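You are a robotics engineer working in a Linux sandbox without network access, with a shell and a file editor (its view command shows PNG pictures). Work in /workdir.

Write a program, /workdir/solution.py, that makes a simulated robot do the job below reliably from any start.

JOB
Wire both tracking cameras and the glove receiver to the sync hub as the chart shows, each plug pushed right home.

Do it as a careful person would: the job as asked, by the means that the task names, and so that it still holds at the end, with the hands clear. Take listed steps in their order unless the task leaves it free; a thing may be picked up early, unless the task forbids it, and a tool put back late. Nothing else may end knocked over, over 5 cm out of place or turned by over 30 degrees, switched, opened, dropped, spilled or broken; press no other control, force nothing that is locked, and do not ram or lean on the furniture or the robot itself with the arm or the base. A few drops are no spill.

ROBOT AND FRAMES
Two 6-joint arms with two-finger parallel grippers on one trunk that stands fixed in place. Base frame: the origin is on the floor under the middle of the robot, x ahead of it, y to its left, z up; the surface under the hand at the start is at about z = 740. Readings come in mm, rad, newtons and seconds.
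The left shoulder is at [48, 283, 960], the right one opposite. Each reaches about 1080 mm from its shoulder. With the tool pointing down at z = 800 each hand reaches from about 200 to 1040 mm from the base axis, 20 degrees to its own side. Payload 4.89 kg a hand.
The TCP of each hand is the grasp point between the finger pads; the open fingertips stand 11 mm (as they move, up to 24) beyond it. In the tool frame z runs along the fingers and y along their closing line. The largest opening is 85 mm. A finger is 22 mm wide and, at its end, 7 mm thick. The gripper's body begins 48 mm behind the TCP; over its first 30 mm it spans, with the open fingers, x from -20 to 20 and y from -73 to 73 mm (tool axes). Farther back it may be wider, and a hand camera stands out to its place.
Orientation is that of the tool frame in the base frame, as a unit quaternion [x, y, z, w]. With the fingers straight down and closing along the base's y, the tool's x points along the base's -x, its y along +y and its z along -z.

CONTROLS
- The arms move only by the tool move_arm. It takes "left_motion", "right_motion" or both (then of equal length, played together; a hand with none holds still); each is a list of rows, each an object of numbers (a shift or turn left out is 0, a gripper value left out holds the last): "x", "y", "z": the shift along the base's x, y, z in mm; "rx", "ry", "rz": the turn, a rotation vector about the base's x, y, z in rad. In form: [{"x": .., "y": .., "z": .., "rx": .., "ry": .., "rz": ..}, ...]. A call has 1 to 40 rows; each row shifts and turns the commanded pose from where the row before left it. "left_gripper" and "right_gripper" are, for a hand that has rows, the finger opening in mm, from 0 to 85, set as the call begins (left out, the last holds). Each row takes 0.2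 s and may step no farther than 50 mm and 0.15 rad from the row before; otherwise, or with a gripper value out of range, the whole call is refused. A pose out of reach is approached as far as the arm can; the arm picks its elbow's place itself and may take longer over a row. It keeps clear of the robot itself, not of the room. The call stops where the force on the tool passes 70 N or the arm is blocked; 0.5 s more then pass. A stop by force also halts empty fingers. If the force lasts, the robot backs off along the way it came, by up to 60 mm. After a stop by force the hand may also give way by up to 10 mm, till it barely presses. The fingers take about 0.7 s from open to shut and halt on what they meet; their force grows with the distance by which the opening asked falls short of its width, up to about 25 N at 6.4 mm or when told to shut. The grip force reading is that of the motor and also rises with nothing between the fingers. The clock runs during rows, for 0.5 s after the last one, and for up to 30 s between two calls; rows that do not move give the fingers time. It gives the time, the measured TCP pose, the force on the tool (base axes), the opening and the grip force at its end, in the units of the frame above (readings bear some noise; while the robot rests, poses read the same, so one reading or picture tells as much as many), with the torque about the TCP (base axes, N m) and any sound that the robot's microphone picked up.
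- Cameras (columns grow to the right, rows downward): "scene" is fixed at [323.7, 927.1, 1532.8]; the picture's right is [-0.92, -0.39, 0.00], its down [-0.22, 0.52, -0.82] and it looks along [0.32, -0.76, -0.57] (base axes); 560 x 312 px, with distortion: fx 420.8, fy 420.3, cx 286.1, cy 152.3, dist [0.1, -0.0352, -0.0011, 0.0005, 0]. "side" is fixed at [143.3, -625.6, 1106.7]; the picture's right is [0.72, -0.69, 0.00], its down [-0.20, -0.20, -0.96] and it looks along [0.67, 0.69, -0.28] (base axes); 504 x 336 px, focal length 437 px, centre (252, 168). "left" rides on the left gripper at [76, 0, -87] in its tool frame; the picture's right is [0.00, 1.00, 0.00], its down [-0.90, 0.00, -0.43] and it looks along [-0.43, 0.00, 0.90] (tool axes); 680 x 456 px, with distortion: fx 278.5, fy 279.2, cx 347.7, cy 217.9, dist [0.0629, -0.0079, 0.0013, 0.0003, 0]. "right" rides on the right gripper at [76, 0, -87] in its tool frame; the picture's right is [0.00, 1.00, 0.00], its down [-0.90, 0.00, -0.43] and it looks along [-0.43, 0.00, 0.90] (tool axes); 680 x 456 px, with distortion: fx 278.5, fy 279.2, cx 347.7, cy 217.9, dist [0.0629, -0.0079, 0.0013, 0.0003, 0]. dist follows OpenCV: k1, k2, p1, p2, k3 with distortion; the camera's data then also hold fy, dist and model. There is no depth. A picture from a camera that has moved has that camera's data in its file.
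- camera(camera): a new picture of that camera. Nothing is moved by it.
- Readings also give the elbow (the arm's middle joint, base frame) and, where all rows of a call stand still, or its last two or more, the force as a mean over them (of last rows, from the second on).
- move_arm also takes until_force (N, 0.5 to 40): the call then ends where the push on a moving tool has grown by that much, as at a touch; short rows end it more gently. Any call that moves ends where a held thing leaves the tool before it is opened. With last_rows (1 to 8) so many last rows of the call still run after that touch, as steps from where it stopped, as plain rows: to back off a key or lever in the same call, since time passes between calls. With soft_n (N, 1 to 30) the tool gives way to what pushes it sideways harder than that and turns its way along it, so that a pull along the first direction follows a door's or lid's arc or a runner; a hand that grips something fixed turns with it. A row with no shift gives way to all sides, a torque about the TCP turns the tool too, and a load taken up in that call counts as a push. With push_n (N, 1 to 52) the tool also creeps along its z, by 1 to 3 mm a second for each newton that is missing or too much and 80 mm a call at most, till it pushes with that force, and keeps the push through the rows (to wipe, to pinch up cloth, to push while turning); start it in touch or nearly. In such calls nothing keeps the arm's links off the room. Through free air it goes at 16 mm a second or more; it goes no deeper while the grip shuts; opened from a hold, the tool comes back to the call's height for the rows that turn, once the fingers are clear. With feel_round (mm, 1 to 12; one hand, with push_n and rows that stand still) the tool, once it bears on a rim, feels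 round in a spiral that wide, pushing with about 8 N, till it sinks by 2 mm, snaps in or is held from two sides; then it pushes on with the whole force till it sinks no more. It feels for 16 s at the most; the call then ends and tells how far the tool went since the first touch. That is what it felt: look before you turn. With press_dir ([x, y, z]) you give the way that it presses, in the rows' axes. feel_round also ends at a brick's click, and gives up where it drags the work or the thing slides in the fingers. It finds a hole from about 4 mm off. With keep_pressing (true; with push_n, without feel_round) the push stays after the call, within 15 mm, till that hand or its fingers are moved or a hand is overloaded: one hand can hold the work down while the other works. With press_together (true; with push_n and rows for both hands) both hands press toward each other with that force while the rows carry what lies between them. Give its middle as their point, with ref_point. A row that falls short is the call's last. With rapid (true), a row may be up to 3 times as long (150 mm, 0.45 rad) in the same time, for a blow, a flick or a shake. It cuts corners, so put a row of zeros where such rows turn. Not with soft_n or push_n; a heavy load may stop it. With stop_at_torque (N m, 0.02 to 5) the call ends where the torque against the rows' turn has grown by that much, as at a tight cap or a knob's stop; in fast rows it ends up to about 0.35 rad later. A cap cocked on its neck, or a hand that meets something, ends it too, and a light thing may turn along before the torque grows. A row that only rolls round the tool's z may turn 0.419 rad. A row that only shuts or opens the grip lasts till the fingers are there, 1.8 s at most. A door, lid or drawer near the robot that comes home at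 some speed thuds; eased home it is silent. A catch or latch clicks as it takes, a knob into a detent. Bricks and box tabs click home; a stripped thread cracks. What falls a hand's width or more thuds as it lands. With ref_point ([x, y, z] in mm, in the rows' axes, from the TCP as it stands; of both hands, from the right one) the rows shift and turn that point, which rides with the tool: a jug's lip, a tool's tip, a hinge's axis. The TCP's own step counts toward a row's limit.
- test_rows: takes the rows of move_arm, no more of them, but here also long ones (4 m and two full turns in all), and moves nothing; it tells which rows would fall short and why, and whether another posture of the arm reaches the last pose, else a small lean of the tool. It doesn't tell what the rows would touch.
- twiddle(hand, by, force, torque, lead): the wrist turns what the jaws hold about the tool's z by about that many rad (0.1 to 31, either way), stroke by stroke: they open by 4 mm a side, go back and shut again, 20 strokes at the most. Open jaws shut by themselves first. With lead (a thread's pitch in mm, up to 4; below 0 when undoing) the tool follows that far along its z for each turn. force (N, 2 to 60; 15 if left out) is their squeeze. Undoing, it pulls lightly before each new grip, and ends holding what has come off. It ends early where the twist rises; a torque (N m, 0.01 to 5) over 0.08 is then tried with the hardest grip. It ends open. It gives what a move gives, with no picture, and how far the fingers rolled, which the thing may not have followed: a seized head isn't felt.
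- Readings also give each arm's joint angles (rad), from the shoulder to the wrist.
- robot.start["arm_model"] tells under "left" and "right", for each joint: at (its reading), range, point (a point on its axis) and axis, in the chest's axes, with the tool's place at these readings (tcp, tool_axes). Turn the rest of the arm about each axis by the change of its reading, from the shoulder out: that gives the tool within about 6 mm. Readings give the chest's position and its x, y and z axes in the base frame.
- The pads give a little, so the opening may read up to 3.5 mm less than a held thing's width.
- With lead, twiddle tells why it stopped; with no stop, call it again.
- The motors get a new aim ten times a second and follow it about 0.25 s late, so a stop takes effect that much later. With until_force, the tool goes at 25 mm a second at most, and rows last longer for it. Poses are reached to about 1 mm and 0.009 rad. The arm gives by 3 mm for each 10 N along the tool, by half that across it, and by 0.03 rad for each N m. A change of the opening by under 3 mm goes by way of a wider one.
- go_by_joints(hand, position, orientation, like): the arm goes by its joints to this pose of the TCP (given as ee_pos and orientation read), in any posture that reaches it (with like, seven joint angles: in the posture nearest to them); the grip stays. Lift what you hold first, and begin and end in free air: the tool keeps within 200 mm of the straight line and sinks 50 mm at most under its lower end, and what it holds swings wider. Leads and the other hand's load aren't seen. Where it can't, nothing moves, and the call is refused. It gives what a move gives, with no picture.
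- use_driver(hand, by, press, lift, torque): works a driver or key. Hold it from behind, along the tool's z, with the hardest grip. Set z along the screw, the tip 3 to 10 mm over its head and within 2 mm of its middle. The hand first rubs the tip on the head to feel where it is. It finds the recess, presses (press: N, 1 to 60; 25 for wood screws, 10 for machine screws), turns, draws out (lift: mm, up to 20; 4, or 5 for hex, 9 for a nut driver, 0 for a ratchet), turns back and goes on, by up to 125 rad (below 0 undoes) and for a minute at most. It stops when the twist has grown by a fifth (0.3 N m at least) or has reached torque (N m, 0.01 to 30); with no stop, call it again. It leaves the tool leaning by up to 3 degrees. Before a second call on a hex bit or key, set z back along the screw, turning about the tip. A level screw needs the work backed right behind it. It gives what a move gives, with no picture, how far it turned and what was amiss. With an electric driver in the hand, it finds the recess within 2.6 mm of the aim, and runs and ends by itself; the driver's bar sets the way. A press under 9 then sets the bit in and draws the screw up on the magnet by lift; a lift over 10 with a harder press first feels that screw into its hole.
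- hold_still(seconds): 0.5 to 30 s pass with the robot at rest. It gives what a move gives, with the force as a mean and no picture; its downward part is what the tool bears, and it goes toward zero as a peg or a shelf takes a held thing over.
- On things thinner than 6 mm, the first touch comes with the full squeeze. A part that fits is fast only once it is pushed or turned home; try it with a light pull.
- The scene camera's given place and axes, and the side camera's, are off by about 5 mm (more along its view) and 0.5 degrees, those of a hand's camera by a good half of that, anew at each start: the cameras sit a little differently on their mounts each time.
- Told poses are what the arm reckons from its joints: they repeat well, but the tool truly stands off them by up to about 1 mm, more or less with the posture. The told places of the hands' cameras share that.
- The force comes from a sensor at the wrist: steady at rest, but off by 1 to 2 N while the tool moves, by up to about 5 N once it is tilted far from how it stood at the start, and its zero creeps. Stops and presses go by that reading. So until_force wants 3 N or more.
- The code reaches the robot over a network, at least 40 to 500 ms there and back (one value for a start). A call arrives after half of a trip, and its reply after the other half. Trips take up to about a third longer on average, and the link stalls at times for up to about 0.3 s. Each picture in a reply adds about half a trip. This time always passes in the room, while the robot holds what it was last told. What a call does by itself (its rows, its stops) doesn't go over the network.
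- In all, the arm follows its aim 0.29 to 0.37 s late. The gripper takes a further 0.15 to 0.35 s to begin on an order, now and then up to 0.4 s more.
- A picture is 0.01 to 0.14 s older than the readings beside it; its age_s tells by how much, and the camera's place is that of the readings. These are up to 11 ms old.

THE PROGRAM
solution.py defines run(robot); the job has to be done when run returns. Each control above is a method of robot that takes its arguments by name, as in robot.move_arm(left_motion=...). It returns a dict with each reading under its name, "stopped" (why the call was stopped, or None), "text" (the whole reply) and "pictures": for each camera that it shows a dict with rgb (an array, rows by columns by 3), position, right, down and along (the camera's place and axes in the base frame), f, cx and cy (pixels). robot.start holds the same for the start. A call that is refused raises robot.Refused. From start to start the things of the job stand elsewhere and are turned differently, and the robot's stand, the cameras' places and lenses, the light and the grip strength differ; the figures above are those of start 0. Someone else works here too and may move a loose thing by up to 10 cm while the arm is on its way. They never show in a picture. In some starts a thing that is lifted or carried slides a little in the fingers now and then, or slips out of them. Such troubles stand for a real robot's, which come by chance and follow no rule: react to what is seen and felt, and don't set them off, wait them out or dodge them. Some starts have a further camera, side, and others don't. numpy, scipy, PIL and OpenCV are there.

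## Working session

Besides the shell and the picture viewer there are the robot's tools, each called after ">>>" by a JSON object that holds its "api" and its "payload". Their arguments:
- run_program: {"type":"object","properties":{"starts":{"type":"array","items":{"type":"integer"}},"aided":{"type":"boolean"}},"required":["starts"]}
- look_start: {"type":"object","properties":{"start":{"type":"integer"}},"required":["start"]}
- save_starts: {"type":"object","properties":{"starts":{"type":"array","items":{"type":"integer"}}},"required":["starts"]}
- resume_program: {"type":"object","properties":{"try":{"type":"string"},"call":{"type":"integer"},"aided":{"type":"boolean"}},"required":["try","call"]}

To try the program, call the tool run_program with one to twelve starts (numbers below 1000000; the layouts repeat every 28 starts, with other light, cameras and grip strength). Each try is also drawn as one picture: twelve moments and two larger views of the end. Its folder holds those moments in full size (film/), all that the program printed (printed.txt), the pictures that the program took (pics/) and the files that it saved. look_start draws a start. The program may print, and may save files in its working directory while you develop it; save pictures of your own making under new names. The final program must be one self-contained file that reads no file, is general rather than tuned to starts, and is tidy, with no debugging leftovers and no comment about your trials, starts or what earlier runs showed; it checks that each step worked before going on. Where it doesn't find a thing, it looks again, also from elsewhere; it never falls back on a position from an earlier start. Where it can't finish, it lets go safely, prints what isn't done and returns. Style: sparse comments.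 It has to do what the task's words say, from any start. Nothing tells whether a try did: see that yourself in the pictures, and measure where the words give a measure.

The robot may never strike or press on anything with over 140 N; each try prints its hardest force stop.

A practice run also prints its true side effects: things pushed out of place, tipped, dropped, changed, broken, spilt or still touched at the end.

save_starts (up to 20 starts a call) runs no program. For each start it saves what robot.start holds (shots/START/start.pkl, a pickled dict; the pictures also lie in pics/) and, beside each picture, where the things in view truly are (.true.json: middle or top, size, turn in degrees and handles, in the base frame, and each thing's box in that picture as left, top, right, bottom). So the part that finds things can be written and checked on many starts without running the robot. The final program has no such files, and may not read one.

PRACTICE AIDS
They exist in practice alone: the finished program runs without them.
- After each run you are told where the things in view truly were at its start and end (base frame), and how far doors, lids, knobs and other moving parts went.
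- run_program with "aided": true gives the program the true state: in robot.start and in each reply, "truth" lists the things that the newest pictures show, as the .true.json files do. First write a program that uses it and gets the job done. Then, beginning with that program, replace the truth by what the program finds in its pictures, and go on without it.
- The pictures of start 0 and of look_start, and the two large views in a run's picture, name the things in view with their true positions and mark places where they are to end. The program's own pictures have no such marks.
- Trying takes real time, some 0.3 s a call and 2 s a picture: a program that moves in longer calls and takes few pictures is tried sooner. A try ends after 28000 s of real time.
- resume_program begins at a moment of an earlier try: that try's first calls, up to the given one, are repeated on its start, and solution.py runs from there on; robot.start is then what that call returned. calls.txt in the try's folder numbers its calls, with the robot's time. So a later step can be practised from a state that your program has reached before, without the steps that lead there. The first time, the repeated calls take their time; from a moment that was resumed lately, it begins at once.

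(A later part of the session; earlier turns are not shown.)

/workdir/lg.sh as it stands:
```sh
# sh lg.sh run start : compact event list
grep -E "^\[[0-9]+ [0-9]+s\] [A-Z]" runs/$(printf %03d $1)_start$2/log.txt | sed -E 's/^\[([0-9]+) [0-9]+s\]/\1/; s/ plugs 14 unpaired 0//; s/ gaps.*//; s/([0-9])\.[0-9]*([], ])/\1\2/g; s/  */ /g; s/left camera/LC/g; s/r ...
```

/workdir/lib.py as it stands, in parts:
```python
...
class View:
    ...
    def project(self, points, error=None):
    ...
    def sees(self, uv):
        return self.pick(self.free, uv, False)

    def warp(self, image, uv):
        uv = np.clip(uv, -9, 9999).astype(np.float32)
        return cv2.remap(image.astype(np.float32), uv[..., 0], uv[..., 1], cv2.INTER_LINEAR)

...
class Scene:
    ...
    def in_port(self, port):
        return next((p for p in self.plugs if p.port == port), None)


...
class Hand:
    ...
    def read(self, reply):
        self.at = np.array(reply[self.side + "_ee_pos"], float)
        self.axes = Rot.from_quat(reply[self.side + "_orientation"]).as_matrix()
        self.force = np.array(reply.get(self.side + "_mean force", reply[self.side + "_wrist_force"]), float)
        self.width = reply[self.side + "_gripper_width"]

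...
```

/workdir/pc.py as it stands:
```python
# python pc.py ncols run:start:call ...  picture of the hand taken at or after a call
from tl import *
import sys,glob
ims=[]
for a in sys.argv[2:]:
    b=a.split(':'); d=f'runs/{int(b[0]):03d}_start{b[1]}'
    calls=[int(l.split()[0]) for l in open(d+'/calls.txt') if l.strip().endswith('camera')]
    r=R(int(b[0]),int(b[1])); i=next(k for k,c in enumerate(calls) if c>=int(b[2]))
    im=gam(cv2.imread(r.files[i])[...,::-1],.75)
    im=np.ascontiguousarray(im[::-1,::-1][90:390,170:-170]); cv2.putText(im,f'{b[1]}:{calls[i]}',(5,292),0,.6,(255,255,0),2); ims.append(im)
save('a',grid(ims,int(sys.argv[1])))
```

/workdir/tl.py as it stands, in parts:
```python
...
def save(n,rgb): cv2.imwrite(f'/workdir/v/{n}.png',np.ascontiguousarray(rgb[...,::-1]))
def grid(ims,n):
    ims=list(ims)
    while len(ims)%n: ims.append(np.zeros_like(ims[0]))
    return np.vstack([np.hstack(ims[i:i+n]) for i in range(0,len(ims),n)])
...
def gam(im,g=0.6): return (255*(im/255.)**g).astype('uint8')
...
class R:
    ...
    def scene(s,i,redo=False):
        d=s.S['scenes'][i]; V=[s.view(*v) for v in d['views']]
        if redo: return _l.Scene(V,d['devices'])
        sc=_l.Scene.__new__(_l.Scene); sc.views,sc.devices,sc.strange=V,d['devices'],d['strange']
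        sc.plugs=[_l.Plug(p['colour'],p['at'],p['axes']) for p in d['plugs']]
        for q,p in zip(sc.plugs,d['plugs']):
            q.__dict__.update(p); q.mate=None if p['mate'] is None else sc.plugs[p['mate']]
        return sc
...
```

>>> {"api": "run_program", "payload": {"starts": [24,25,27,39,54,28,31,62,63,66,74,78]}}

```text
start 24: the program ran to its end; ended at 1138 s after 572 calls; force stops 0; side effects: none; picture: runs/009_start24/film.png
truly, at the start (base frame, mm): blue data lead middle [670.0, 311.0, 743.0]; blue plug middle [783.0, 323.0, 747.0], turned -93.0 degrees; blue plug middle [769.0, 277.0, 747.0], turned -94.0 degrees; yellow sync lead middle [706.0, 233.0, 743.0]; yellow plug middle [815.0, 223.0, 747.0], turned -108.0 degrees; yellow plug middle [800.0, 174.0, 747.0], turned -112.0 degrees; red power lead middle [727.0, 100.0, 743.0]; red plug middle [834.0, 119.0, 747.0], turned -94.0 degrees; red plug middle [830.0, 67.0, 747.0], turned -94.0 degrees; blue data lead middle [733.0, -16.0, 743.0]; blue plug middle [839.0, 15.0, 747.0], turned -86.0 degrees; blue plug middle [840.0, -30.0, 747.0], turned -87.0 degrees; yellow sync lead middle [711.0, -91.0, 743.0]; yellow plug middle [821.0, -90.0, 747.0], turned -103.0 degrees; yellow plug middle [811.0, -138.0, 747.0], turned -105.0 degrees; red power lead middle [669.0, -213.0, 743.0]
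truly, at the end (base frame, mm): blue data lead middle [783.0, 211.0, 757.0]; blue plug middle [885.0, 281.0, 770.0], turned -90.0 degrees; blue plug middle [885.0, 143.0, 770.0], turned -90.0 degrees; yellow sync lead middle [783.0, 176.0, 755.0]; yellow plug middle [885.0, 245.0, 770.0], turned -90.0 degrees; yellow plug middle [885.0, 107.0, 770.0], turned -90.0 degrees; red power lead middle [783.0, 140.0, 756.0]; red plug middle [883.0, 209.0, 770.0], turned -90.0 degrees; red plug middle [883.0, 71.0, 770.0], turned -90.0 degrees; blue data lead middle [787.0, -50.0, 756.0]; blue plug middle [885.0, 35.0, 770.0], turned -90.0 degrees; blue plug middle [885.0, -139.0, 770.0], turned -90.0 degrees; yellow sync lead middle [787.0, -92.0, 756.0]; yellow plug middle [885.0, -1.0, 770.0], turned -89.0 degrees; yellow plug middle [885.0, -175.0, 770.0], turned -91.0 degrees; red power lead middle [787.0, -126.0, 756.0]
Looking again: the lead was held back.
Looking again: the fingers met something on the way in.
Looking again: the fingers met something on the way in.
All seven leads are plugged in.
{'SCENE': 22, 'MOVE': 4, 'STEP': 17, 'SNAP': 14, 'CLINGS': 2, 'SETBACK:the lead was held back': 1, 'SETBACK:the fingers met something on the way in': 2} real 1910s 270 MB

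start 25: the program ran to its end; ended at 976 s after 462 calls; force stops 0; side effects: none; picture: runs/009_start25/film.png
truly, at the start (base frame, mm): blue data lead middle [665.0, 384.0, 743.0]; blue plug middle [753.0, 450.0, 747.0], turned -67.0 degrees; blue plug middle [773.0, 402.0, 747.0], turned -67.0 degrees; yellow sync lead middle [754.0, 366.0, 743.0]; yellow plug middle [863.0, 394.0, 747.0], turned -117.0 degrees; yellow plug middle [839.0, 347.0, 747.0], turned -117.0 degrees; red power lead middle [736.0, 179.0, 743.0]; red plug middle [833.0, 226.0, 747.0], turned -78.0 degrees; red plug middle [844.0, 175.0, 747.0], turned -78.0 degrees; blue data lead middle [738.0, 62.0, 743.0]; blue plug middle [831.0, 121.0, 747.0], turned -71.0 degrees; blue plug middle [847.0, 71.0, 747.0], turned -71.0 degrees; yellow sync lead middle [745.0, -15.0, 743.0]; yellow plug middle [848.0, 9.0, 747.0], turned -81.0 degrees; yellow plug middle [856.0, -43.0, 747.0], turned -81.0 degrees; red power lead middle [581.0, -13.0, 741.0]
truly, at the end (base frame, mm): blue data lead middle [783.0, 311.0, 756.0]; blue plug middle [885.0, 381.0, 770.0], turned -90.0 degrees; blue plug middle [885.0, 243.0, 770.0], turned -90.0 degrees; yellow sync lead middle [790.0, 253.0, 756.0]; yellow plug middle [885.0, 345.0, 770.0], turned -90.0 degrees; yellow plug middle [885.0, 207.0, 770.0], turned -90.0 degrees; red power lead middle [783.0, 242.0, 755.0]; red plug middle [883.0, 309.0, 770.0], turned -90.0 degrees; red plug middle [883.0, 171.0, 770.0], turned -90.0 degrees; blue data lead middle [787.0, 48.0, 757.0]; blue plug middle [885.0, 135.0, 770.0], turned -90.0 degrees; blue plug middle [885.0, -39.0, 770.0], turned -90.0 degrees; yellow sync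 lead middle [789.0, 11.0, 757.0]; yellow plug middle [886.0, 99.0, 770.0], turned -90.0 degrees; yellow plug middle [886.0, -75.0, 770.0], turned -90.0 degrees; red power lead middle [789.0, -13.0, 757.0]
All seven leads are plugged in.
{'SCENE': 17, 'MOVE': 2, 'STEP': 14, 'SNAP': 14} real 1594s 292 MB

start 27: the program ran to its end; ended at 900 s after 484 calls; force stops 0; side effects: none; picture: runs/009_start27/film.png
truly, at the start (base frame, mm): blue data lead middle [650.0, 244.0, 743.0]; blue plug middle [759.0, 227.0, 747.0], turned -113.0 degrees; blue plug middle [739.0, 179.0, 747.0], turned -113.0 degrees; yellow sync lead middle [732.0, 133.0, 745.0]; yellow plug middle [835.0, 179.0, 747.0], turned -89.0 degrees; yellow plug middle [836.0, 127.0, 747.0], turned -89.0 degrees; red power lead middle [742.0, 109.0, 743.0]; red plug middle [845.0, 78.0, 747.0], turned -121.0 degrees; red plug middle [819.0, 33.0, 747.0], turned -121.0 degrees; blue data lead middle [759.0, -81.0, 743.0]; blue plug middle [851.0, -21.0, 747.0], turned -71.0 degrees; blue plug middle [868.0, -70.0, 747.0], turned -71.0 degrees; yellow sync lead middle [717.0, -175.0, 744.0]; yellow plug middle [813.0, -126.0, 747.0], turned -75.0 degrees; yellow plug middle [829.0, -174.0, 747.0], turned -82.0 degrees; red power lead middle [703.0, -235.0, 744.0]
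truly, at the end (base frame, mm): blue data lead middle [783.0, 111.0, 758.0]; blue plug middle [885.0, 181.0, 770.0], turned -90.0 degrees; blue plug middle [885.0, 43.0, 770.0], turned -90.0 degrees; yellow sync lead middle [785.0, 66.0, 758.0]; yellow plug middle [885.0, 145.0, 770.0], turned -90.0 degrees; yellow plug middle [885.0, 7.0, 770.0], turned -90.0 degrees; red power lead middle [783.0, 39.0, 755.0]; red plug middle [883.0, 109.0, 770.0], turned -90.0 degrees; red plug middle [883.0, -29.0, 770.0], turned -90.0 degrees; blue data lead middle [791.0, -168.0, 757.0]; blue plug middle [885.0, -65.0, 770.0], turned -90.0 degrees; blue plug middle [885.0, -239.0, 770.0], turned -90.0 degrees; yellow sync lead middle [787.0, -184.0, 756.0]; yellow plug middle [885.0, -101.0, 770.0], turned -90.0 degrees; yellow plug middle [885.0, -275.0, 770.0], turned -90.0 degrees; red power lead middle [788.0, -218.0, 756.0]
All seven leads are plugged in.
{'SCENE': 18, 'MOVE': 3, 'STEP': 14, 'SNAP': 14} real 1618s 293 MB

start 39: the program ran to its end; ended at 812 s after 467 calls; force stops 0; side effects: none; picture: runs/009_start39/film.png
truly, at the start (base frame, mm): blue data lead middle [687.0, 372.0, 743.0]; blue plug middle [773.0, 436.0, 747.0], turned -66.0 degrees; blue plug middle [796.0, 397.0, 747.0], turned -69.0 degrees; yellow sync lead middle [694.0, 323.0, 745.0]; yellow plug middle [811.0, 317.0, 747.0], turned -100.0 degrees; yellow plug middle [783.0, 271.0, 747.0], turned -102.0 degrees; red power lead middle [721.0, 184.0, 743.0]; red plug middle [825.0, 208.0, 747.0], turned -88.0 degrees; red plug middle [827.0, 158.0, 747.0], turned -92.0 degrees; blue data lead middle [702.0, 86.0, 743.0]; blue plug middle [809.0, 105.0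, 747.0], turned -92.0 degrees; blue plug middle [807.0, 57.0, 747.0], turned -94.0 degrees; yellow sync lead middle [705.0, -40.0, 743.0]; yellow plug middle [802.0, 13.0, 747.0], turned -75.0 degrees; yellow plug middle [816.0, -37.0, 747.0], turned -75.0 degrees; red power lead middle [676.0, -125.0, 743.0]
truly, at the end (base frame, mm): blue data lead middle [783.0, 311.0, 757.0]; blue plug middle [885.0, 381.0, 770.0], turned -90.0 degrees; blue plug middle [885.0, 243.0, 770.0], turned -90.0 degrees; yellow sync lead middle [783.0, 276.0, 755.0]; yellow plug middle [886.0, 345.0, 770.0], turned -90.0 degrees; yellow plug middle [885.0, 207.0, 770.0], turned -90.0 degrees; red power lead middle [783.0, 240.0, 756.0]; red plug middle [883.0, 309.0, 770.0], turned -90.0 degrees; red plug middle [883.0, 171.0, 770.0], turned -90.0 degrees; blue data lead middle [787.0, 48.0, 756.0]; blue plug middle [885.0, 135.0, 770.0], turned -90.0 degrees; blue plug middle [885.0, -39.0, 770.0], turned -90.0 degrees; yellow sync lead middle [787.0, 11.0, 756.0]; yellow plug middle [885.0, 99.0, 770.0], turned -90.0 degrees; yellow plug middle [885.0, -75.0, 770.0], turned -90.0 degrees; red power lead middle [787.0, -23.0, 755.0]
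All seven leads are plugged in.
{'SCENE': 17, 'STEP': 14, 'SNAP': 14, 'MOVE': 2} real 1529s 275 MB

start 54: the program ran to its end; ended at 799 s after 442 calls; force stops 0; side effects: none; picture: runs/009_start54/film.png
truly, at the start (base frame, mm): blue data lead middle [742.0, 283.0, 743.0]; blue plug middle [836.0, 341.0, 747.0], turned -72.0 degrees; blue plug middle [852.0, 292.0, 747.0], turned -72.0 degrees; yellow sync lead middle [688.0, 241.0, 744.0]; yellow plug middle [798.0, 243.0, 748.0], turned -103.0 degrees; yellow plug middle [788.0, 192.0, 747.0], turned -103.0 degrees; red power lead middle [715.0, 112.0, 743.0]; red plug middle [818.0, 146.0, 747.0], turned -86.0 degrees; red plug middle [822.0, 94.0, 747.0], turned -86.0 degrees; blue data lead middle [665.0, 1.0, 743.0]; blue plug middle [773.0, 18.0, 747.0], turned -95.0 degrees; blue plug middle [769.0, -34.0, 747.0], turned -95.0 degrees; yellow sync lead middle [714.0, -78.0, 744.0]; yellow plug middle [824.0, -81.0, 747.0], turned -106.0 degrees; yellow plug middle [809.0, -131.0, 747.0], turned -106.0 degrees; red power lead middle [623.0, -129.0, 743.0]
truly, at the end (base frame, mm): blue data lead middle [783.0, 211.0, 756.0]; blue plug middle [885.0, 281.0, 770.0], turned -90.0 degrees; blue plug middle [885.0, 143.0, 770.0], turned -90.0 degrees; yellow sync lead middle [783.0, 177.0, 756.0]; yellow plug middle [885.0, 245.0, 770.0], turned -90.0 degrees; yellow plug middle [885.0, 107.0, 770.0], turned -90.0 degrees; red power lead middle [783.0, 139.0, 755.0]; red plug middle [883.0, 209.0, 770.0], turned -90.0 degrees; red plug middle [883.0, 71.0, 770.0], turned -90.0 degrees; blue data lead middle [787.0, -52.0, 756.0]; blue plug middle [885.0, 35.0,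 770.0], turned -90.0 degrees; blue plug middle [885.0, -139.0, 770.0], turned -90.0 degrees; yellow sync lead middle [788.0, -98.0, 757.0]; yellow plug middle [885.0, -1.0, 770.0], turned -90.0 degrees; yellow plug middle [885.0, -175.0, 770.0], turned -119.0 degrees; red power lead middle [788.0, -117.0, 755.0]
All seven leads are plugged in.
{'SCENE': 16, 'STEP': 14, 'SNAP': 14, 'MOVE': 1} real 1474s 267 MB

start 28: the program ran to its end; ended at 1226 s after 674 calls; force stops 0; side effects: none; picture: runs/009_start28/film.png
truly, at the start (base frame, mm): blue data lead middle [652.0, 312.0, 743.0]; blue plug middle [758.0, 283.0, 747.0], turned -119.0 degrees; blue plug middle [733.0, 237.0, 748.0], turned -119.0 degrees; yellow sync lead middle [750.0, 224.0, 743.0]; yellow plug middle [854.0, 188.0, 747.0], turned -123.0 degrees; yellow plug middle [826.0, 144.0, 747.0], turned -123.0 degrees; red power lead middle [706.0, 5.0, 743.0]; red plug middle [797.0, 62.0, 747.0], turned -71.0 degrees; red plug middle [815.0, 13.0, 747.0], turned -71.0 degrees; blue data lead middle [674.0, -69.0, 743.0]; blue plug middle [779.0, -38.0, 747.0], turned -86.0 degrees; blue plug middle [782.0, -90.0, 747.0], turned -88.0 degrees; yellow sync lead middle [669.0, -186.0, 743.0]; yellow plug middle [765.0, -130.0, 747.0], turned -73.0 degrees; yellow plug middle [780.0, -180.0, 747.0], turned -73.0 degrees; red power lead middle [765.0, -225.0, 743.0]
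truly, at the end (base frame, mm): blue data lead middle [784.0, 150.0, 757.0]; blue plug middle [885.0, 231.0, 770.0], turned -90.0 degrees; blue plug middle [885.0, 93.0, 770.0], turned -90.0 degrees; yellow sync lead middle [784.0, 134.0, 756.0]; yellow plug middle [885.0, 195.0, 770.0], turned -90.0 degrees; yellow plug middle [885.0, 57.0, 770.0], turned -90.0 degrees; red power lead middle [783.0, 90.0, 758.0]; red plug middle [883.0, 159.0, 770.0], turned -90.0 degrees; red plug middle [883.0, 21.0, 770.0], turned -90.0 degrees; blue data lead middle [788.0, -102.0, 755.0]; blue plug middle [885.0, -15.0, 770.0], turned -90.0 degrees; blue plug middle [885.0, -189.0, 770.0], turned -90.0 degrees; yellow sync lead middle [787.0, -137.0, 757.0]; yellow plug middle [885.0, -51.0, 770.0], turned -90.0 degrees; yellow plug middle [885.0, -225.0, 770.0], turned -90.0 degrees; red power lead middle [787.0, -177.0, 756.0]
All seven leads are plugged in.
{'SCENE': 26, 'STEP': 14, 'SNAP': 14, 'MOVE': 11} real 1946s 268 MB

start 31: the program ran to its end; ended at 884 s after 487 calls; force stops 0; side effects: none; picture: runs/009_start31/film.png
truly, at the start (base frame, mm): blue data lead middle [616.0, 191.0, 743.0]; blue plug middle [709.0, 250.0, 747.0], turned -71.0 degrees; blue plug middle [726.0, 201.0, 747.0], turned -71.0 degrees; yellow sync lead middle [752.0, 168.0, 743.0]; yellow plug middle [858.0, 205.0, 747.0], turned -90.0 degrees; yellow plug middle [858.0, 153.0, 747.0], turned -90.0 degrees; red power lead middle [752.0, 3.0, 743.0]; red plug middle [838.0, 69.0, 747.0], turned -66.0 degrees; red plug middle [859.0, 21.0, 747.0], turned -66.0 degrees; blue data lead middle [745.0, -84.0, 743.0]; blue plug middle [842.0, -31.0, 747.0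], turned -75.0 degrees; blue plug middle [855.0, -81.0, 747.0], turned -75.0 degrees; yellow sync lead middle [719.0, -189.0, 743.0]; yellow plug middle [812.0, -131.0, 747.0], turned -69.0 degrees; yellow plug middle [830.0, -180.0, 747.0], turned -71.0 degrees; red power lead middle [753.0, -257.0, 743.0]
truly, at the end (base frame, mm): blue data lead middle [783.0, 162.0, 757.0]; blue plug middle [885.0, 231.0, 770.0], turned -90.0 degrees; blue plug middle [885.0, 93.0, 770.0], turned -90.0 degrees; yellow sync lead middle [783.0, 121.0, 756.0]; yellow plug middle [885.0, 195.0, 770.0], turned -90.0 degrees; yellow plug middle [885.0, 57.0, 770.0], turned -90.0 degrees; red power lead middle [783.0, 89.0, 755.0]; red plug middle [883.0, 159.0, 770.0], turned -90.0 degrees; red plug middle [883.0, 21.0, 770.0], turned -90.0 degrees; blue data lead middle [788.0, -107.0, 756.0]; blue plug middle [885.0, -15.0, 770.0], turned -90.0 degrees; blue plug middle [885.0, -189.0, 770.0], turned -90.0 degrees; yellow sync lead middle [787.0, -133.0, 756.0]; yellow plug middle [885.0, -51.0, 770.0], turned -90.0 degrees; yellow plug middle [885.0, -225.0, 770.0], turned -91.0 degrees; red power lead middle [787.0, -171.0, 756.0]
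All seven leads are plugged in.
{'SCENE': 18, 'MOVE': 3, 'STEP': 14, 'SNAP': 14} real 1600s 283 MB

start 62: the program ran to its end; ended at 886 s after 454 calls; force stops 0; side effects: none; picture: runs/009_start62/film.png
truly, at the start (base frame, mm): blue data lead middle [736.0, 245.0, 743.0]; blue plug middle [841.0, 280.0, 747.0], turned -85.0 degrees; blue plug middle [845.0, 228.0, 747.0], turned -85.0 degrees; yellow sync lead middle [714.0, 58.0, 743.0]; yellow plug middle [803.0, 122.0, 747.0], turned -67.0 degrees; yellow plug middle [823.0, 75.0, 747.0], turned -71.0 degrees; red power lead middle [650.0, -55.0, 743.0]; red plug middle [748.0, -31.0, 747.0], turned -90.0 degrees; red plug middle [759.0, -48.0, 747.0], turned -77.0 degrees; blue data lead middle [672.0, -113.0, 743.0]; blue plug middle [779.0, -84.0, 747.0], turned -90.0 degrees; blue plug middle [779.0, -136.0, 747.0], turned -90.0 degrees; yellow sync lead middle [693.0, -269.0, 743.0]; yellow plug middle [768.0, -189.0, 747.0], turned -57.0 degrees; yellow plug middle [797.0, -232.0, 747.0], turned -57.0 degrees; red power lead middle [768.0, -356.0, 743.0]
truly, at the end (base frame, mm): blue data lead middle [783.0, 111.0, 756.0]; blue plug middle [885.0, 181.0, 770.0], turned -90.0 degrees; blue plug middle [885.0, 43.0, 770.0], turned -90.0 degrees; yellow sync lead middle [783.0, 76.0, 755.0]; yellow plug middle [886.0, 145.0, 770.0], turned -90.0 degrees; yellow plug middle [885.0, 7.0, 770.0], turned -90.0 degrees; red power lead middle [783.0, 41.0, 758.0]; red plug middle [883.0, 109.0, 770.0], turned -90.0 degrees; red plug middle [883.0, -29.0, 770.0], turned -90.0 degrees; blue data lead middle [787.0, -152.0, 755.0]; blue plug middle [885.0, -65.0,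 770.0], turned -90.0 degrees; blue plug middle [885.0, -239.0, 770.0], turned -90.0 degrees; yellow sync lead middle [787.0, -189.0, 756.0]; yellow plug middle [885.0, -101.0, 770.0], turned -90.0 degrees; yellow plug middle [886.0, -275.0, 770.0], turned -90.0 degrees; red power lead middle [787.0, -224.0, 756.0]
All seven leads are plugged in.
{'SCENE': 17, 'STEP': 14, 'SNAP': 14, 'MOVE': 1, 'BLOCKED': 1, 'DRAG': 1} real 1566s 268 MB

start 63: the program ran to its end; ended at 1152 s after 667 calls; force stops 0; side effects: none; picture: runs/009_start63/film.png
truly, at the start (base frame, mm): blue data lead middle [715.0, 335.0, 743.0]; blue plug middle [818.0, 375.0, 747.0], turned -82.0 degrees; blue plug middle [824.0, 324.0, 747.0], turned -82.0 degrees; yellow sync lead middle [697.0, 240.0, 743.0]; yellow plug middle [807.0, 232.0, 747.0], turned -108.0 degrees; yellow plug middle [791.0, 182.0, 747.0], turned -108.0 degrees; red power lead middle [744.0, 58.0, 743.0]; red plug middle [832.0, 122.0, 747.0], turned -69.0 degrees; red plug middle [849.0, 76.0, 747.0], turned -66.0 degrees; blue data lead middle [731.0, -1.0, 744.0]; blue plug middle [839.0, -14.0, 747.0], turned -107.0 degrees; blue plug middle [832.0, -35.0, 747.0], turned -96.0 degrees; yellow sync lead middle [692.0, -70.0, 743.0]; yellow plug middle [803.0, -71.0, 747.0], turned -104.0 degrees; yellow plug middle [790.0, -121.0, 747.0], turned -104.0 degrees; red power lead middle [772.0, -273.0, 743.0]
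truly, at the end (base frame, mm): blue data lead middle [783.0, 211.0, 757.0]; blue plug middle [885.0, 281.0, 770.0], turned -90.0 degrees; blue plug middle [885.0, 143.0, 770.0], turned -90.0 degrees; yellow sync lead middle [783.0, 175.0, 755.0]; yellow plug middle [885.0, 245.0, 770.0], turned -90.0 degrees; yellow plug middle [885.0, 107.0, 770.0], turned -90.0 degrees; red power lead middle [783.0, 141.0, 756.0]; red plug middle [883.0, 209.0, 770.0], turned -90.0 degrees; red plug middle [883.0, 71.0, 770.0], turned -90.0 degrees; blue data lead middle [787.0, -53.0, 757.0]; blue plug middle [885.0, 35.0, 770.0], turned -90.0 degrees; blue plug middle [885.0, -139.0, 770.0], turned -90.0 degrees; yellow sync lead middle [788.0, -91.0, 755.0]; yellow plug middle [886.0, -1.0, 770.0], turned -90.0 degrees; yellow plug middle [885.0, -175.0, 770.0], turned -90.0 degrees; red power lead middle [794.0, -137.0, 757.0]
All seven leads are plugged in.
{'SCENE': 26, 'MOVE': 10, 'STEP': 14, 'SNAP': 14, 'BLOCKED': 1, 'DRAG': 1} real 2026s 294 MB

start 66: the program ran to its end; ended at 1024 s after 556 calls; force stops 0; side effects: none; picture: runs/009_start66/film.png
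truly, at the start (base frame, mm): blue data lead middle [738.0, 259.0, 743.0]; blue plug middle [818.0, 322.0, 747.0], turned -53.0 degrees; blue plug middle [850.0, 281.0, 747.0], turned -53.0 degrees; yellow sync lead middle [665.0, 194.0, 743.0]; yellow plug middle [773.0, 218.0, 747.0], turned -91.0 degrees; yellow plug middle [772.0, 166.0, 747.0], turned -91.0 degrees; red power lead middle [748.0, 122.0, 743.0]; red plug middle [854.0, 145.0, 747.0], turned -91.0 degrees; red plug middle [853.0, 93.0, 747.0], turned -91.0 degrees; blue data lead middle [752.0, -24.0, 748.0]; blue plug middle [846.0, 29.0, 747.0], turned -73.0 degrees; blue plug middle [861.0, -20.0, 747.0], turned -73.0 degrees; yellow sync lead middle [653.0, -58.0, 743.0]; yellow plug middle [763.0, -61.0, 747.0], turned -105.0 degrees; yellow plug middle [750.0, -111.0, 747.0], turned -105.0 degrees; red power lead middle [742.0, -245.0, 743.0]
truly, at the end (base frame, mm): blue data lead middle [785.0, 222.0, 756.0]; blue plug middle [885.0, 281.0, 770.0], turned -90.0 degrees; blue plug middle [885.0, 143.0, 770.0], turned -90.0 degrees; yellow sync lead middle [783.0, 175.0, 756.0]; yellow plug middle [885.0, 245.0, 770.0], turned -90.0 degrees; yellow plug middle [885.0, 107.0, 770.0], turned -90.0 degrees; red power lead middle [783.0, 140.0, 755.0]; red plug middle [883.0, 209.0, 770.0], turned -90.0 degrees; red plug middle [883.0, 71.0, 770.0], turned -90.0 degrees; blue data lead middle [787.0, -51.0, 756.0]; blue plug middle [885.0, 35.0, 770.0], turned -90.0 degrees; blue plug middle [885.0, -139.0, 770.0], turned -90.0 degrees; yellow sync lead middle [787.0, -87.0, 756.0]; yellow plug middle [885.0, -1.0, 770.0], turned -90.0 degrees; yellow plug middle [885.0, -175.0, 770.0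], turned -90.0 degrees; red power lead middle [787.0, -124.0, 758.0]
All seven leads are plugged in.
{'SCENE': 21, 'MOVE': 6, 'STEP': 14, 'SNAP': 14} real 1825s 283 MB

start 74: the program ran to its end; ended at 1017 s after 527 calls; force stops 0; side effects: none; picture: runs/009_start74/film.png
truly, at the start (base frame, mm): blue data lead middle [679.0, 363.0, 743.0]; blue plug middle [780.0, 408.0, 747.0], turned -80.0 degrees; blue plug middle [789.0, 356.0, 747.0], turned -80.0 degrees; yellow sync lead middle [718.0, 251.0, 743.0]; yellow plug middle [828.0, 261.0, 747.0], turned -98.0 degrees; yellow plug middle [820.0, 209.0, 747.0], turned -98.0 degrees; red power lead middle [754.0, 159.0, 743.0]; red plug middle [861.0, 170.0, 747.0], turned -98.0 degrees; red plug middle [854.0, 119.0, 747.0], turned -98.0 degrees; blue data lead middle [759.0, 6.0, 751.0]; blue plug middle [851.0, 64.0, 747.0], turned -73.0 degrees; blue plug middle [866.0, 14.0, 747.0], turned -73.0 degrees; yellow sync lead middle [675.0, -7.0, 743.0]; yellow plug middle [777.0, 36.0, 747.0], turned -80.0 degrees; yellow plug middle [786.0, -15.0, 747.0], turned -80.0 degrees; red power lead middle [741.0, -122.0, 743.0]
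truly, at the end (base frame, mm): blue data lead middle [783.0, 261.0, 757.0]; blue plug middle [885.0, 331.0, 770.0], turned -90.0 degrees; blue plug middle [885.0, 193.0, 770.0], turned -90.0 degrees; yellow sync lead middle [783.0, 227.0, 755.0]; yellow plug middle [885.0, 295.0, 770.0], turned -90.0 degrees; yellow plug middle [885.0, 157.0, 770.0], turned -90.0 degrees; red power lead middle [783.0, 190.0, 756.0]; red plug middle [883.0, 259.0, 770.0], turned -90.0 degrees; red plug middle [883.0, 121.0, 770.0], turned -90.0 degrees; blue data lead middle [792.0, -19.0, 759.0]; blue plug middle [885.0, 85.0, 770.0], turned -89.0 degrees; blue plug middle [885.0, -89.0, 770.0], turned -90.0 degrees; yellow sync lead middle [787.0, -37.0, 757.0]; yellow plug middle [885.0, 49.0, 770.0], turned -90.0 degrees; yellow plug middle [885.0, -125.0, 770.0], turned -90.0 degrees; red power lead middle [787.0, -74.0, 755.0]
Looking again: a cable runs between the fingers.
Looking again: a cable runs between the fingers.
All seven leads are plugged in.
{'SCENE': 20, 'STEP': 14, 'SNAP': 14, 'MOVE': 5, 'SETBACK:a cable runs between the fingers': 2} real 1662s 288 MB

start 78: the program ran to its end; ended at 1119 s after 594 calls; force stops 0; side effects: none; picture: runs/009_start78/film.png
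truly, at the start (base frame, mm): blue data lead middle [817.0, 357.0, 743.0]; blue plug middle [924.0, 378.0, 747.0], turned -92.0 degrees; blue plug middle [922.0, 326.0, 747.0], turned -92.0 degrees; yellow sync lead middle [671.0, 244.0, 743.0]; yellow plug middle [781.0, 237.0, 747.0], turned -107.0 degrees; yellow plug middle [766.0, 187.0, 747.0], turned -107.0 degrees; red power lead middle [757.0, 67.0, 743.0]; red plug middle [844.0, 135.0, 747.0], turned -65.0 degrees; red plug middle [862.0, 86.0, 747.0], turned -66.0 degrees; blue data lead middle [710.0, -25.0, 757.0]; blue plug middle [817.0, -37.0, 748.0], turned 178.0 degrees; blue plug middle [809.0, -54.0, 747.0], turned -28.0 degrees; yellow sync lead middle [700.0, -155.0, 743.0]; yellow plug middle [786.0, -85.0, 747.0], turned -65.0 degrees; yellow plug middle [808.0, -132.0, 747.0], turned -65.0 degrees; red power lead middle [642.0, -183.0, 744.0]
truly, at the end (base frame, mm): blue data lead middle [783.0, 211.0, 757.0]; blue plug middle [885.0, 281.0, 770.0], turned -90.0 degrees; blue plug middle [885.0, 143.0, 770.0], turned -90.0 degrees; yellow sync lead middle [783.0, 175.0, 755.0]; yellow plug middle [886.0, 245.0, 770.0], turned -90.0 degrees; yellow plug middle [886.0, 107.0, 770.0], turned -90.0 degrees; red power lead middle [783.0, 140.0, 756.0]; red plug middle [883.0, 209.0, 770.0], turned -90.0 degrees; red plug middle [883.0, 71.0, 770.0], turned -90.0 degrees; blue data lead middle [790.0, -49.0, 757.0]; blue plug middle [885.0, 35.0, 770.0], turned -90.0 degrees; blue plug middle [885.0, -139.0, 770.0], turned -90.0 degrees; yellow sync lead middle [791.0, -73.0, 755.0]; yellow plug middle [885.0, -1.0, 770.0], turned -90.0 degrees; yellow plug middle [885.0, -175.0, 770.0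], turned -90.0 degrees; red power lead middle [794.0, -143.0, 758.0]
Looking again: the fingers met something on the way in.
All seven leads are plugged in.
{'SCENE': 24, 'STEP': 14, 'SNAP': 14, 'MOVE': 4, 'BLOCKED': 4, 'DRAG': 5, 'SETBACK:the fingers met something on the way in': 1, 'HIDDEN': 1} real 1996s 268 MB
```

```bash
cd /workdir && cat > fin.py <<'E'
# python fin.py run : last hand pictures of each try, and the measured seats
from tl import *
import sys,glob
ims=[]
for d in sorted(glob.glob('runs/%03d_start*'%int(sys.argv[1])),key=lambda d:int(d.split('start')[1])):
    st=int(d.split('start')[1]); r=R(int(sys.argv[1]),st); sc=r.scene(-1); Y=sc.devices['hub'][1]
    X,Yy=np.meshgrid(np.arange(915,725,-.85),np.arange(Y+290,Y-370,-.85),indexing='ij'); G=np.dstack([X,Yy,X*0+770])
    im=np.zeros(X.shape+(3,),'f4'); best=np.full(X.shape,1e9)
    for v in sc.views:
        uv=v.project(G); dd=np.where(v.sees(uv),np.linalg.norm(G-v.told_at,axis=-1),2e9); m=dd<best
        im[m]=v.warp(v.rgb,uv)[m]; best[m]=dd[m]
    im=gam(im.astype('uint8'),.8)[:,:776].copy(); cv2.putText(im,str(st),(5,215),0,.6,(255,255,0),2); ims.append(im)
    log=open(d+'/log.txt').read()
    print(st,sum(bool(p.port) for p in sc.plugs),'maxgap %.1f'%max(p.gap for p in sc.plugs),'maxyaw %.0f'%max(abs(np.degrees(p.yaw)) for p in sc.plugs),'links',sum(bool(sc.in_port(a)) and sc.in_port(a).mate is sc.in_port(b) for a,b in _l.CHART) if (_l:=__import__('lib')) else 0,'snap',log.count('heard: snap'),'pop',log.count('pop'),'other',[l for l in set(__import__('re').findall(r"heard: [a-z ,]+",log)) if l not in('heard: snap','heard: pop')])
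save('a',grid(ims,2))
E
OMP_NUM_THREADS=1 python fin.py 9; sh lg.sh 9 24 | cut -c1-190 | grep -E -B1 "SETBACK|CLINGS"; sh lg.sh 9 78 | cut -c1-190 | grep -E "blue|DRAG|SETB"; sh lg.sh 9 74 | cut -c1-190 | grep -A1 SETB
```

```text
24 14 maxgap 1.1 maxyaw 1 links 7 snap 14 pop 0 other []
25 14 maxgap 0.9 maxyaw 1 links 7 snap 14 pop 0 other []
27 14 maxgap 0.1 maxyaw 1 links 7 snap 14 pop 0 other []
28 14 maxgap 0.5 maxyaw 1 links 7 snap 14 pop 0 other ['heard: thud']
31 14 maxgap 0.4 maxyaw 1 links 7 snap 14 pop 0 other []
39 14 maxgap 0.7 maxyaw 1 links 7 snap 14 pop 0 other []
54 14 maxgap 0.4 maxyaw 1 links 7 snap 14 pop 0 other []
62 14 maxgap 0.4 maxyaw 1 links 7 snap 14 pop 0 other []
63 14 maxgap 0.5 maxyaw 0 links 7 snap 14 pop 0 other []
66 14 maxgap 1.0 maxyaw 1 links 7 snap 14 pop 0 other []
74 14 maxgap 1.3 maxyaw 1 links 7 snap 14 pop 0 other []
78 14 maxgap 0.4 maxyaw 1 links 7 snap 14 pop 0 other []
378 s13 | STEP yellow [838 -83 747] 22 hub 4 r 0 25 [[-2 0 -4]] [-2 0] | SNAP hub 4
404 s14 | STEP red [755 -121 747] 28 hub 5 r 3 21 [[8 -0 -4] [-2 -0 -4]] [-10 0] | CLINGS | CLINGS | SETBACK the lead was held back
430 s15 | STEP red [773 -240 747] -1 RC 2 r 0 25 [[-2 0 -4]] [-2 0] | SNAP RC 2
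456 s16 | STEP red [749 -125 747] 27 hub 5 r 4 21 [[15 14 10] [15 -0 10] [16 -0 -4] [-1 -0 -4]] [-2 0] | SETBACK the fingers met something on the way in
474 s17 | STEP red [748 -113 747] 70 hub 5 r 5 21 [[40 -20 7] [40 0 7] [40 0 -4] [-2 0 -4]] [-2 -0] | SETBACK the fingers met something on the way in
399 s14 | BLOCKED blue [808 -53 747] | DRAG [[663 -16 740]] [-113 16 0] 4.33 | SETBACK the fingers met something on the way in
415 s15 | STEP blue [811 -50 747] -10 RC 0 r 10 19 [[-10 0 1]] [-34 -8] | SNAP RC 0
441 s16 | BLOCKED blue [871 -18 747] | DRAG [[800 -51 740]] [-87 -96 0] 8.9
460 s17 | BLOCKED blue [847 -73 747] | DRAG [[699 -126 740]] [33 -86 0] 9.19
478 s18 plugs 13 unpaired 1 | BLOCKED blue [920 326 747] | DRAG [[872 328 741]] [-70 -0 0] 1.74
496 s19 plugs 13 unpaired 1 | STEP blue [858 321 747] -8 hub 0 l 0 25 [[-2 0 -4]] [-2 0] | SNAP hub 0
523 s20 plugs 13 unpaired 1 | STEP blue [859 332 747] 41 LC 0 l 0 25 [[-2 -0 -4]] [-2 0] | SNAP LC 0
549 s21 plugs 13 unpaired 1 | HIDDEN [830 -88 747] | DRAG [[720 -150 740]] [-43 -24 0] 7.87
567 s22 | STEP blue [780 -81 747] 44 hub 3 l 0 25 [[-2 0 -4]] [-2 0] | SNAP hub 3
155 s4 | MOVE yellow [775 36 747] 10 [720 120 747] l 1 25 [[-2 0 -1]] [-10 -0] | SETBACK a cable runs between the fingers
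173 s5 | MOVE yellow [775 35 747] 10 [730 119 747] l 3 25 [[-2 -9 9] [-2 -0 9] [-2 -0 -4]] [-10 -0] | SETBACK a cable runs between the fingers
192 s6 | STEP blue [850 63 747] 17 hub 3 l 0 25 [[-2 -0 -4]] [-2 0] | SNAP hub 3
```

View /workdir/v/a.png

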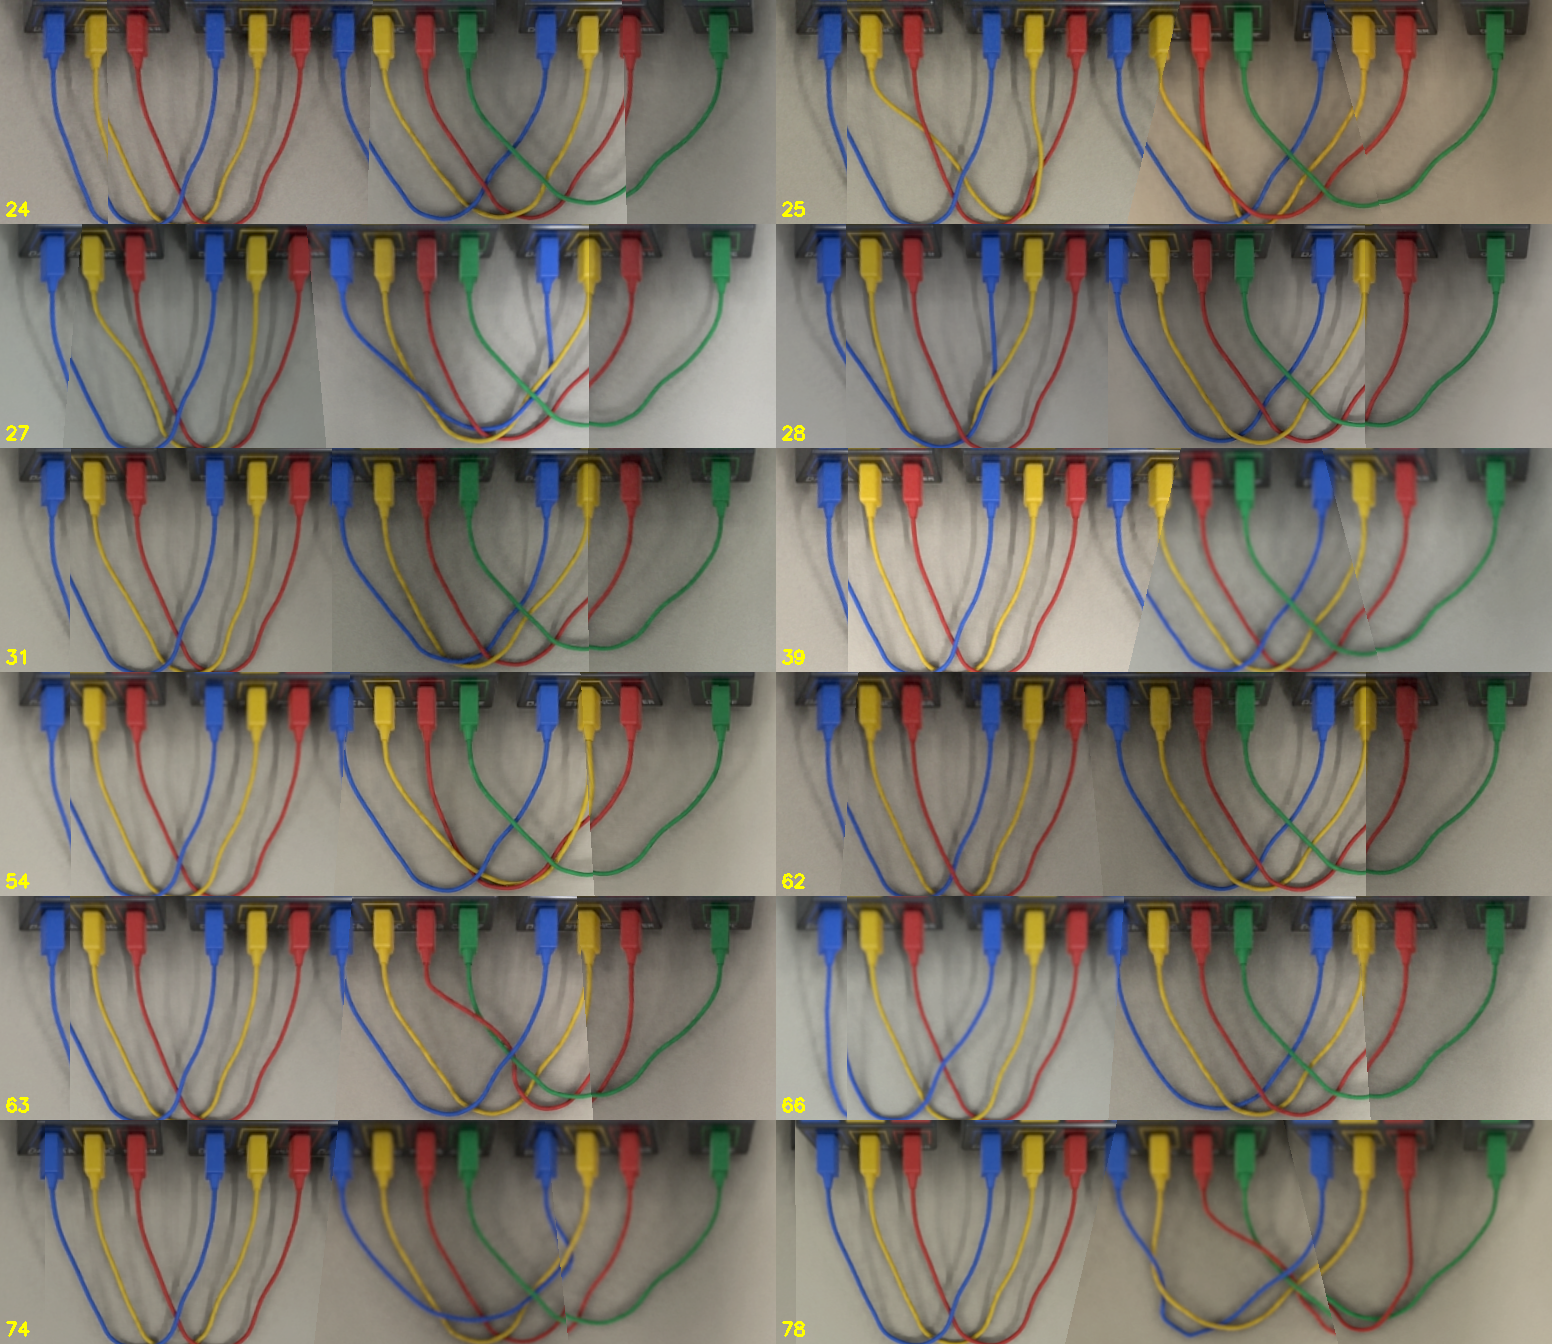

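```bash
cd /workdir && grep -B8 -A4 thud runs/009_start28/log.txt | grep -v fit | cut -c1-190 | sed 's/  */ /g'; echo; grep -A16 "^\[404 .*STEP" runs/009_start24/log.txt | grep -v fit | cut -c1-150 | sed 's/  */ /g'; sh lg.sh 9 28 | cut -c1-120 | sed 's/\[\[.*//' | head -24; python pc.py 5 9:24:405 9:24:408 9:24:410 9:74:156 9:74:159 9:24:458 9:24:476 9:74:177 9:78:417 9:78:421
```

```text
[422 1429s] mv r [ 784.7 -178.7 770.4] [0.43 0.77 0.11] F [ 0. -0.7 -0.2] w 24.8 
[424 1431s] mv r [ 784.9 -179.7 770.8] [ 0.2 -1. 0.4] F [-0.21 -0.97 1.42] w 15.1 
[426 1438s] mv r [ 782.3 -178.3 817.8] [-0.66 0.91 -0.7 ] F [-0.02 -1.01 -0.33] w 15.1 
[427 1446s] mv r [ 740.5 -220.7 782.5] [ 0.57 -0.13 0.07] F [ 0.3 -1.2 0. ] w 15.1 
[428 1447s] mv r [ 740.3 -220.9 771.6] [-0.2 -0.2 0.2] F [ 0.5 -2.3 -0.1] w 15.1 
[429 1449s] mv r [ 740.3 -220.9 771.6] [0. 0. 0.] F [ 0.02 -1.36 0.09] w 21.6 
[430 1457s] mv r [ 733.5 -218.6 889.7] [-0.11 0.14 -0.3 ] F [-0.3 -1. 0.3] w 21.3 ['heard: thud']
[442 1474s] SCENE 16 plugs 14 unpaired 0 gaps [0.33 0.38 0.4 0.56 0.35 0.42 0.19]
[442 1474s] STEP red [ 870.98 -193.53 747.5 ] 4 ('hub', 5) ('r', 0.1, 25, ([[-2. , -0. , -4.58]]), ([-2., -0.]))
[445 1481s] mv r [ 865.8 -194.4 767.2] [-0.01 -0.54 0.32] F [ 0. -2. 0.] w 25.1 

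[404 1489s] STEP red [ 755.91 -121.75 747.5 ] 28 ('hub', 5) ('r', 3.1, 21, ([[ 8. , -0. , -4.58], [-2. , -0. , -4.58]]), ([-10., 0.]))
[407 1502s] mv r [ 752. -123.6 766.4] [ 0.31 -0.08 -0.39] F [0.7 1. 0.3] w 20.7 
[409 1508s] mv r [ 752. -123.5 766.4] [0. 0.1 0. ] F [0.55 0.82 0.34] w 15.2 
[411 1519s] mv r [ 744.2 -128.2 807. ] [ 1.04 -0.02 -7.18] F [ 4.2 0.7 -0.3] w 15.2 ['stopped in row 6 (right hand): the force on the tool change
[412 1525s] mv r [ 743.9 -128.3 767.9] [-0.3 -0.1 0.74] F [1.9 0.4 0.9] w 15.2 
[413 1528s] mv r [ 744.1 -127.9 767.7] [ 0.2 0.4 -0.2] F [1.84 1.07 0.84] w 21.6 
[414 1531s] mv r [ 742.3 -129.9 792.8] [ 4.25 1.15 -97.2 ] F [4.3 1.9 0.4] w 21.6 ['stopped in row 3 (right hand): the force on the tool change
[414 1531s] CLINGS
[415 1533s] mv r [ 742.3 -129.7 792.7] [ 0. 0.2 -0.1] F [4.3 1.2 0.2] w 21.6 
[416 1536s] mv r [ 742.5 -130.1 800.9] [ 3.61 1.38 -89.1 ] F [ 6. 1.6 -0.8] w 22.1 ['stopped in row 2 (right hand): the force on the tool cha
[416 1536s] CLINGS
[417 1540s] mv r [ 779.5 -130.4 800.6] [-3. -0.3 -0.3] F [0. 0.8 0.2] w 22.1 
[418 1542s] mv r [ 777.7 -131.4 890.2] [0.78 0.34 0.2 ] F [-0.2 0.2 -0.1] w 22.1 
[418 1542s] SETBACK the lead was held back

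47 s0 | STEP blue [732 238 747] -29 hub 0 l 0 25 
74 s1 | STEP blue [702 316 747] 74 LC 0 l 0 25 
101 s2 | MOVE blue [778 -36 747] 4 [739 82 747] r 0 25 
124 s3 | MOVE red [815 14 747] 19 [809 -41 747] r 0 25 
147 s4 | MOVE blue [742 82 747] 33 [759 12 747] l 0 25 
170 s5 | MOVE red [797 63 747] 19 [709 42 747] l 0 25 
193 s6 | MOVE red [771 -29 747] 7 [849 -127 747] r 0 25 
216 s7 | STEP red [849 -125 747] -13 hub 2 r 0 25 
243 s8 | STEP yellow [846 134 747] -28 hub 1 l 0 25 
270 s9 | MOVE red [726 82 747] 60 [799 131 747] l 0 25 
293 s10 | STEP yellow [870 186 747] -8 LC 1 l 0 25 
320 s11 | MOVE blue [778 18 748] 11 [789 -30 747] r 3 25 
343 s12 | STEP red [797 137 748] 43 LC 2 l 0 25 
370 s13 | STEP yellow [762 -129 747] 17 hub 4 r 0 25 
396 s14 | MOVE blue [781 -85 747] -6 [799 -134 747] r 0 25 
419 s15 | MOVE yellow [789 -180 747] -14 [749 -222 747] r 1 25 
442 s16 | STEP red [870 -193 747] 4 hub 5 r 0 25 
468 s17 | MOVE yellow [781 -197 748] -54 [789 -176 747] r 0 25 
491 s18 | MOVE blue [800 -134 747] -16 [819 -134 747] r 0 25 
514 s19 | STEP red [873 -241 747] -34 RC 2 r 0 25 
540 s20 | STEP yellow [790 -187 747] -43 RC 1 r 0 25 
567 s21 | STEP blue [799 -29 747] 12 hub 3 r 0 25 
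594 s22 | STEP blue [825 -133 747] -32 RC 0 r 0 25 
```

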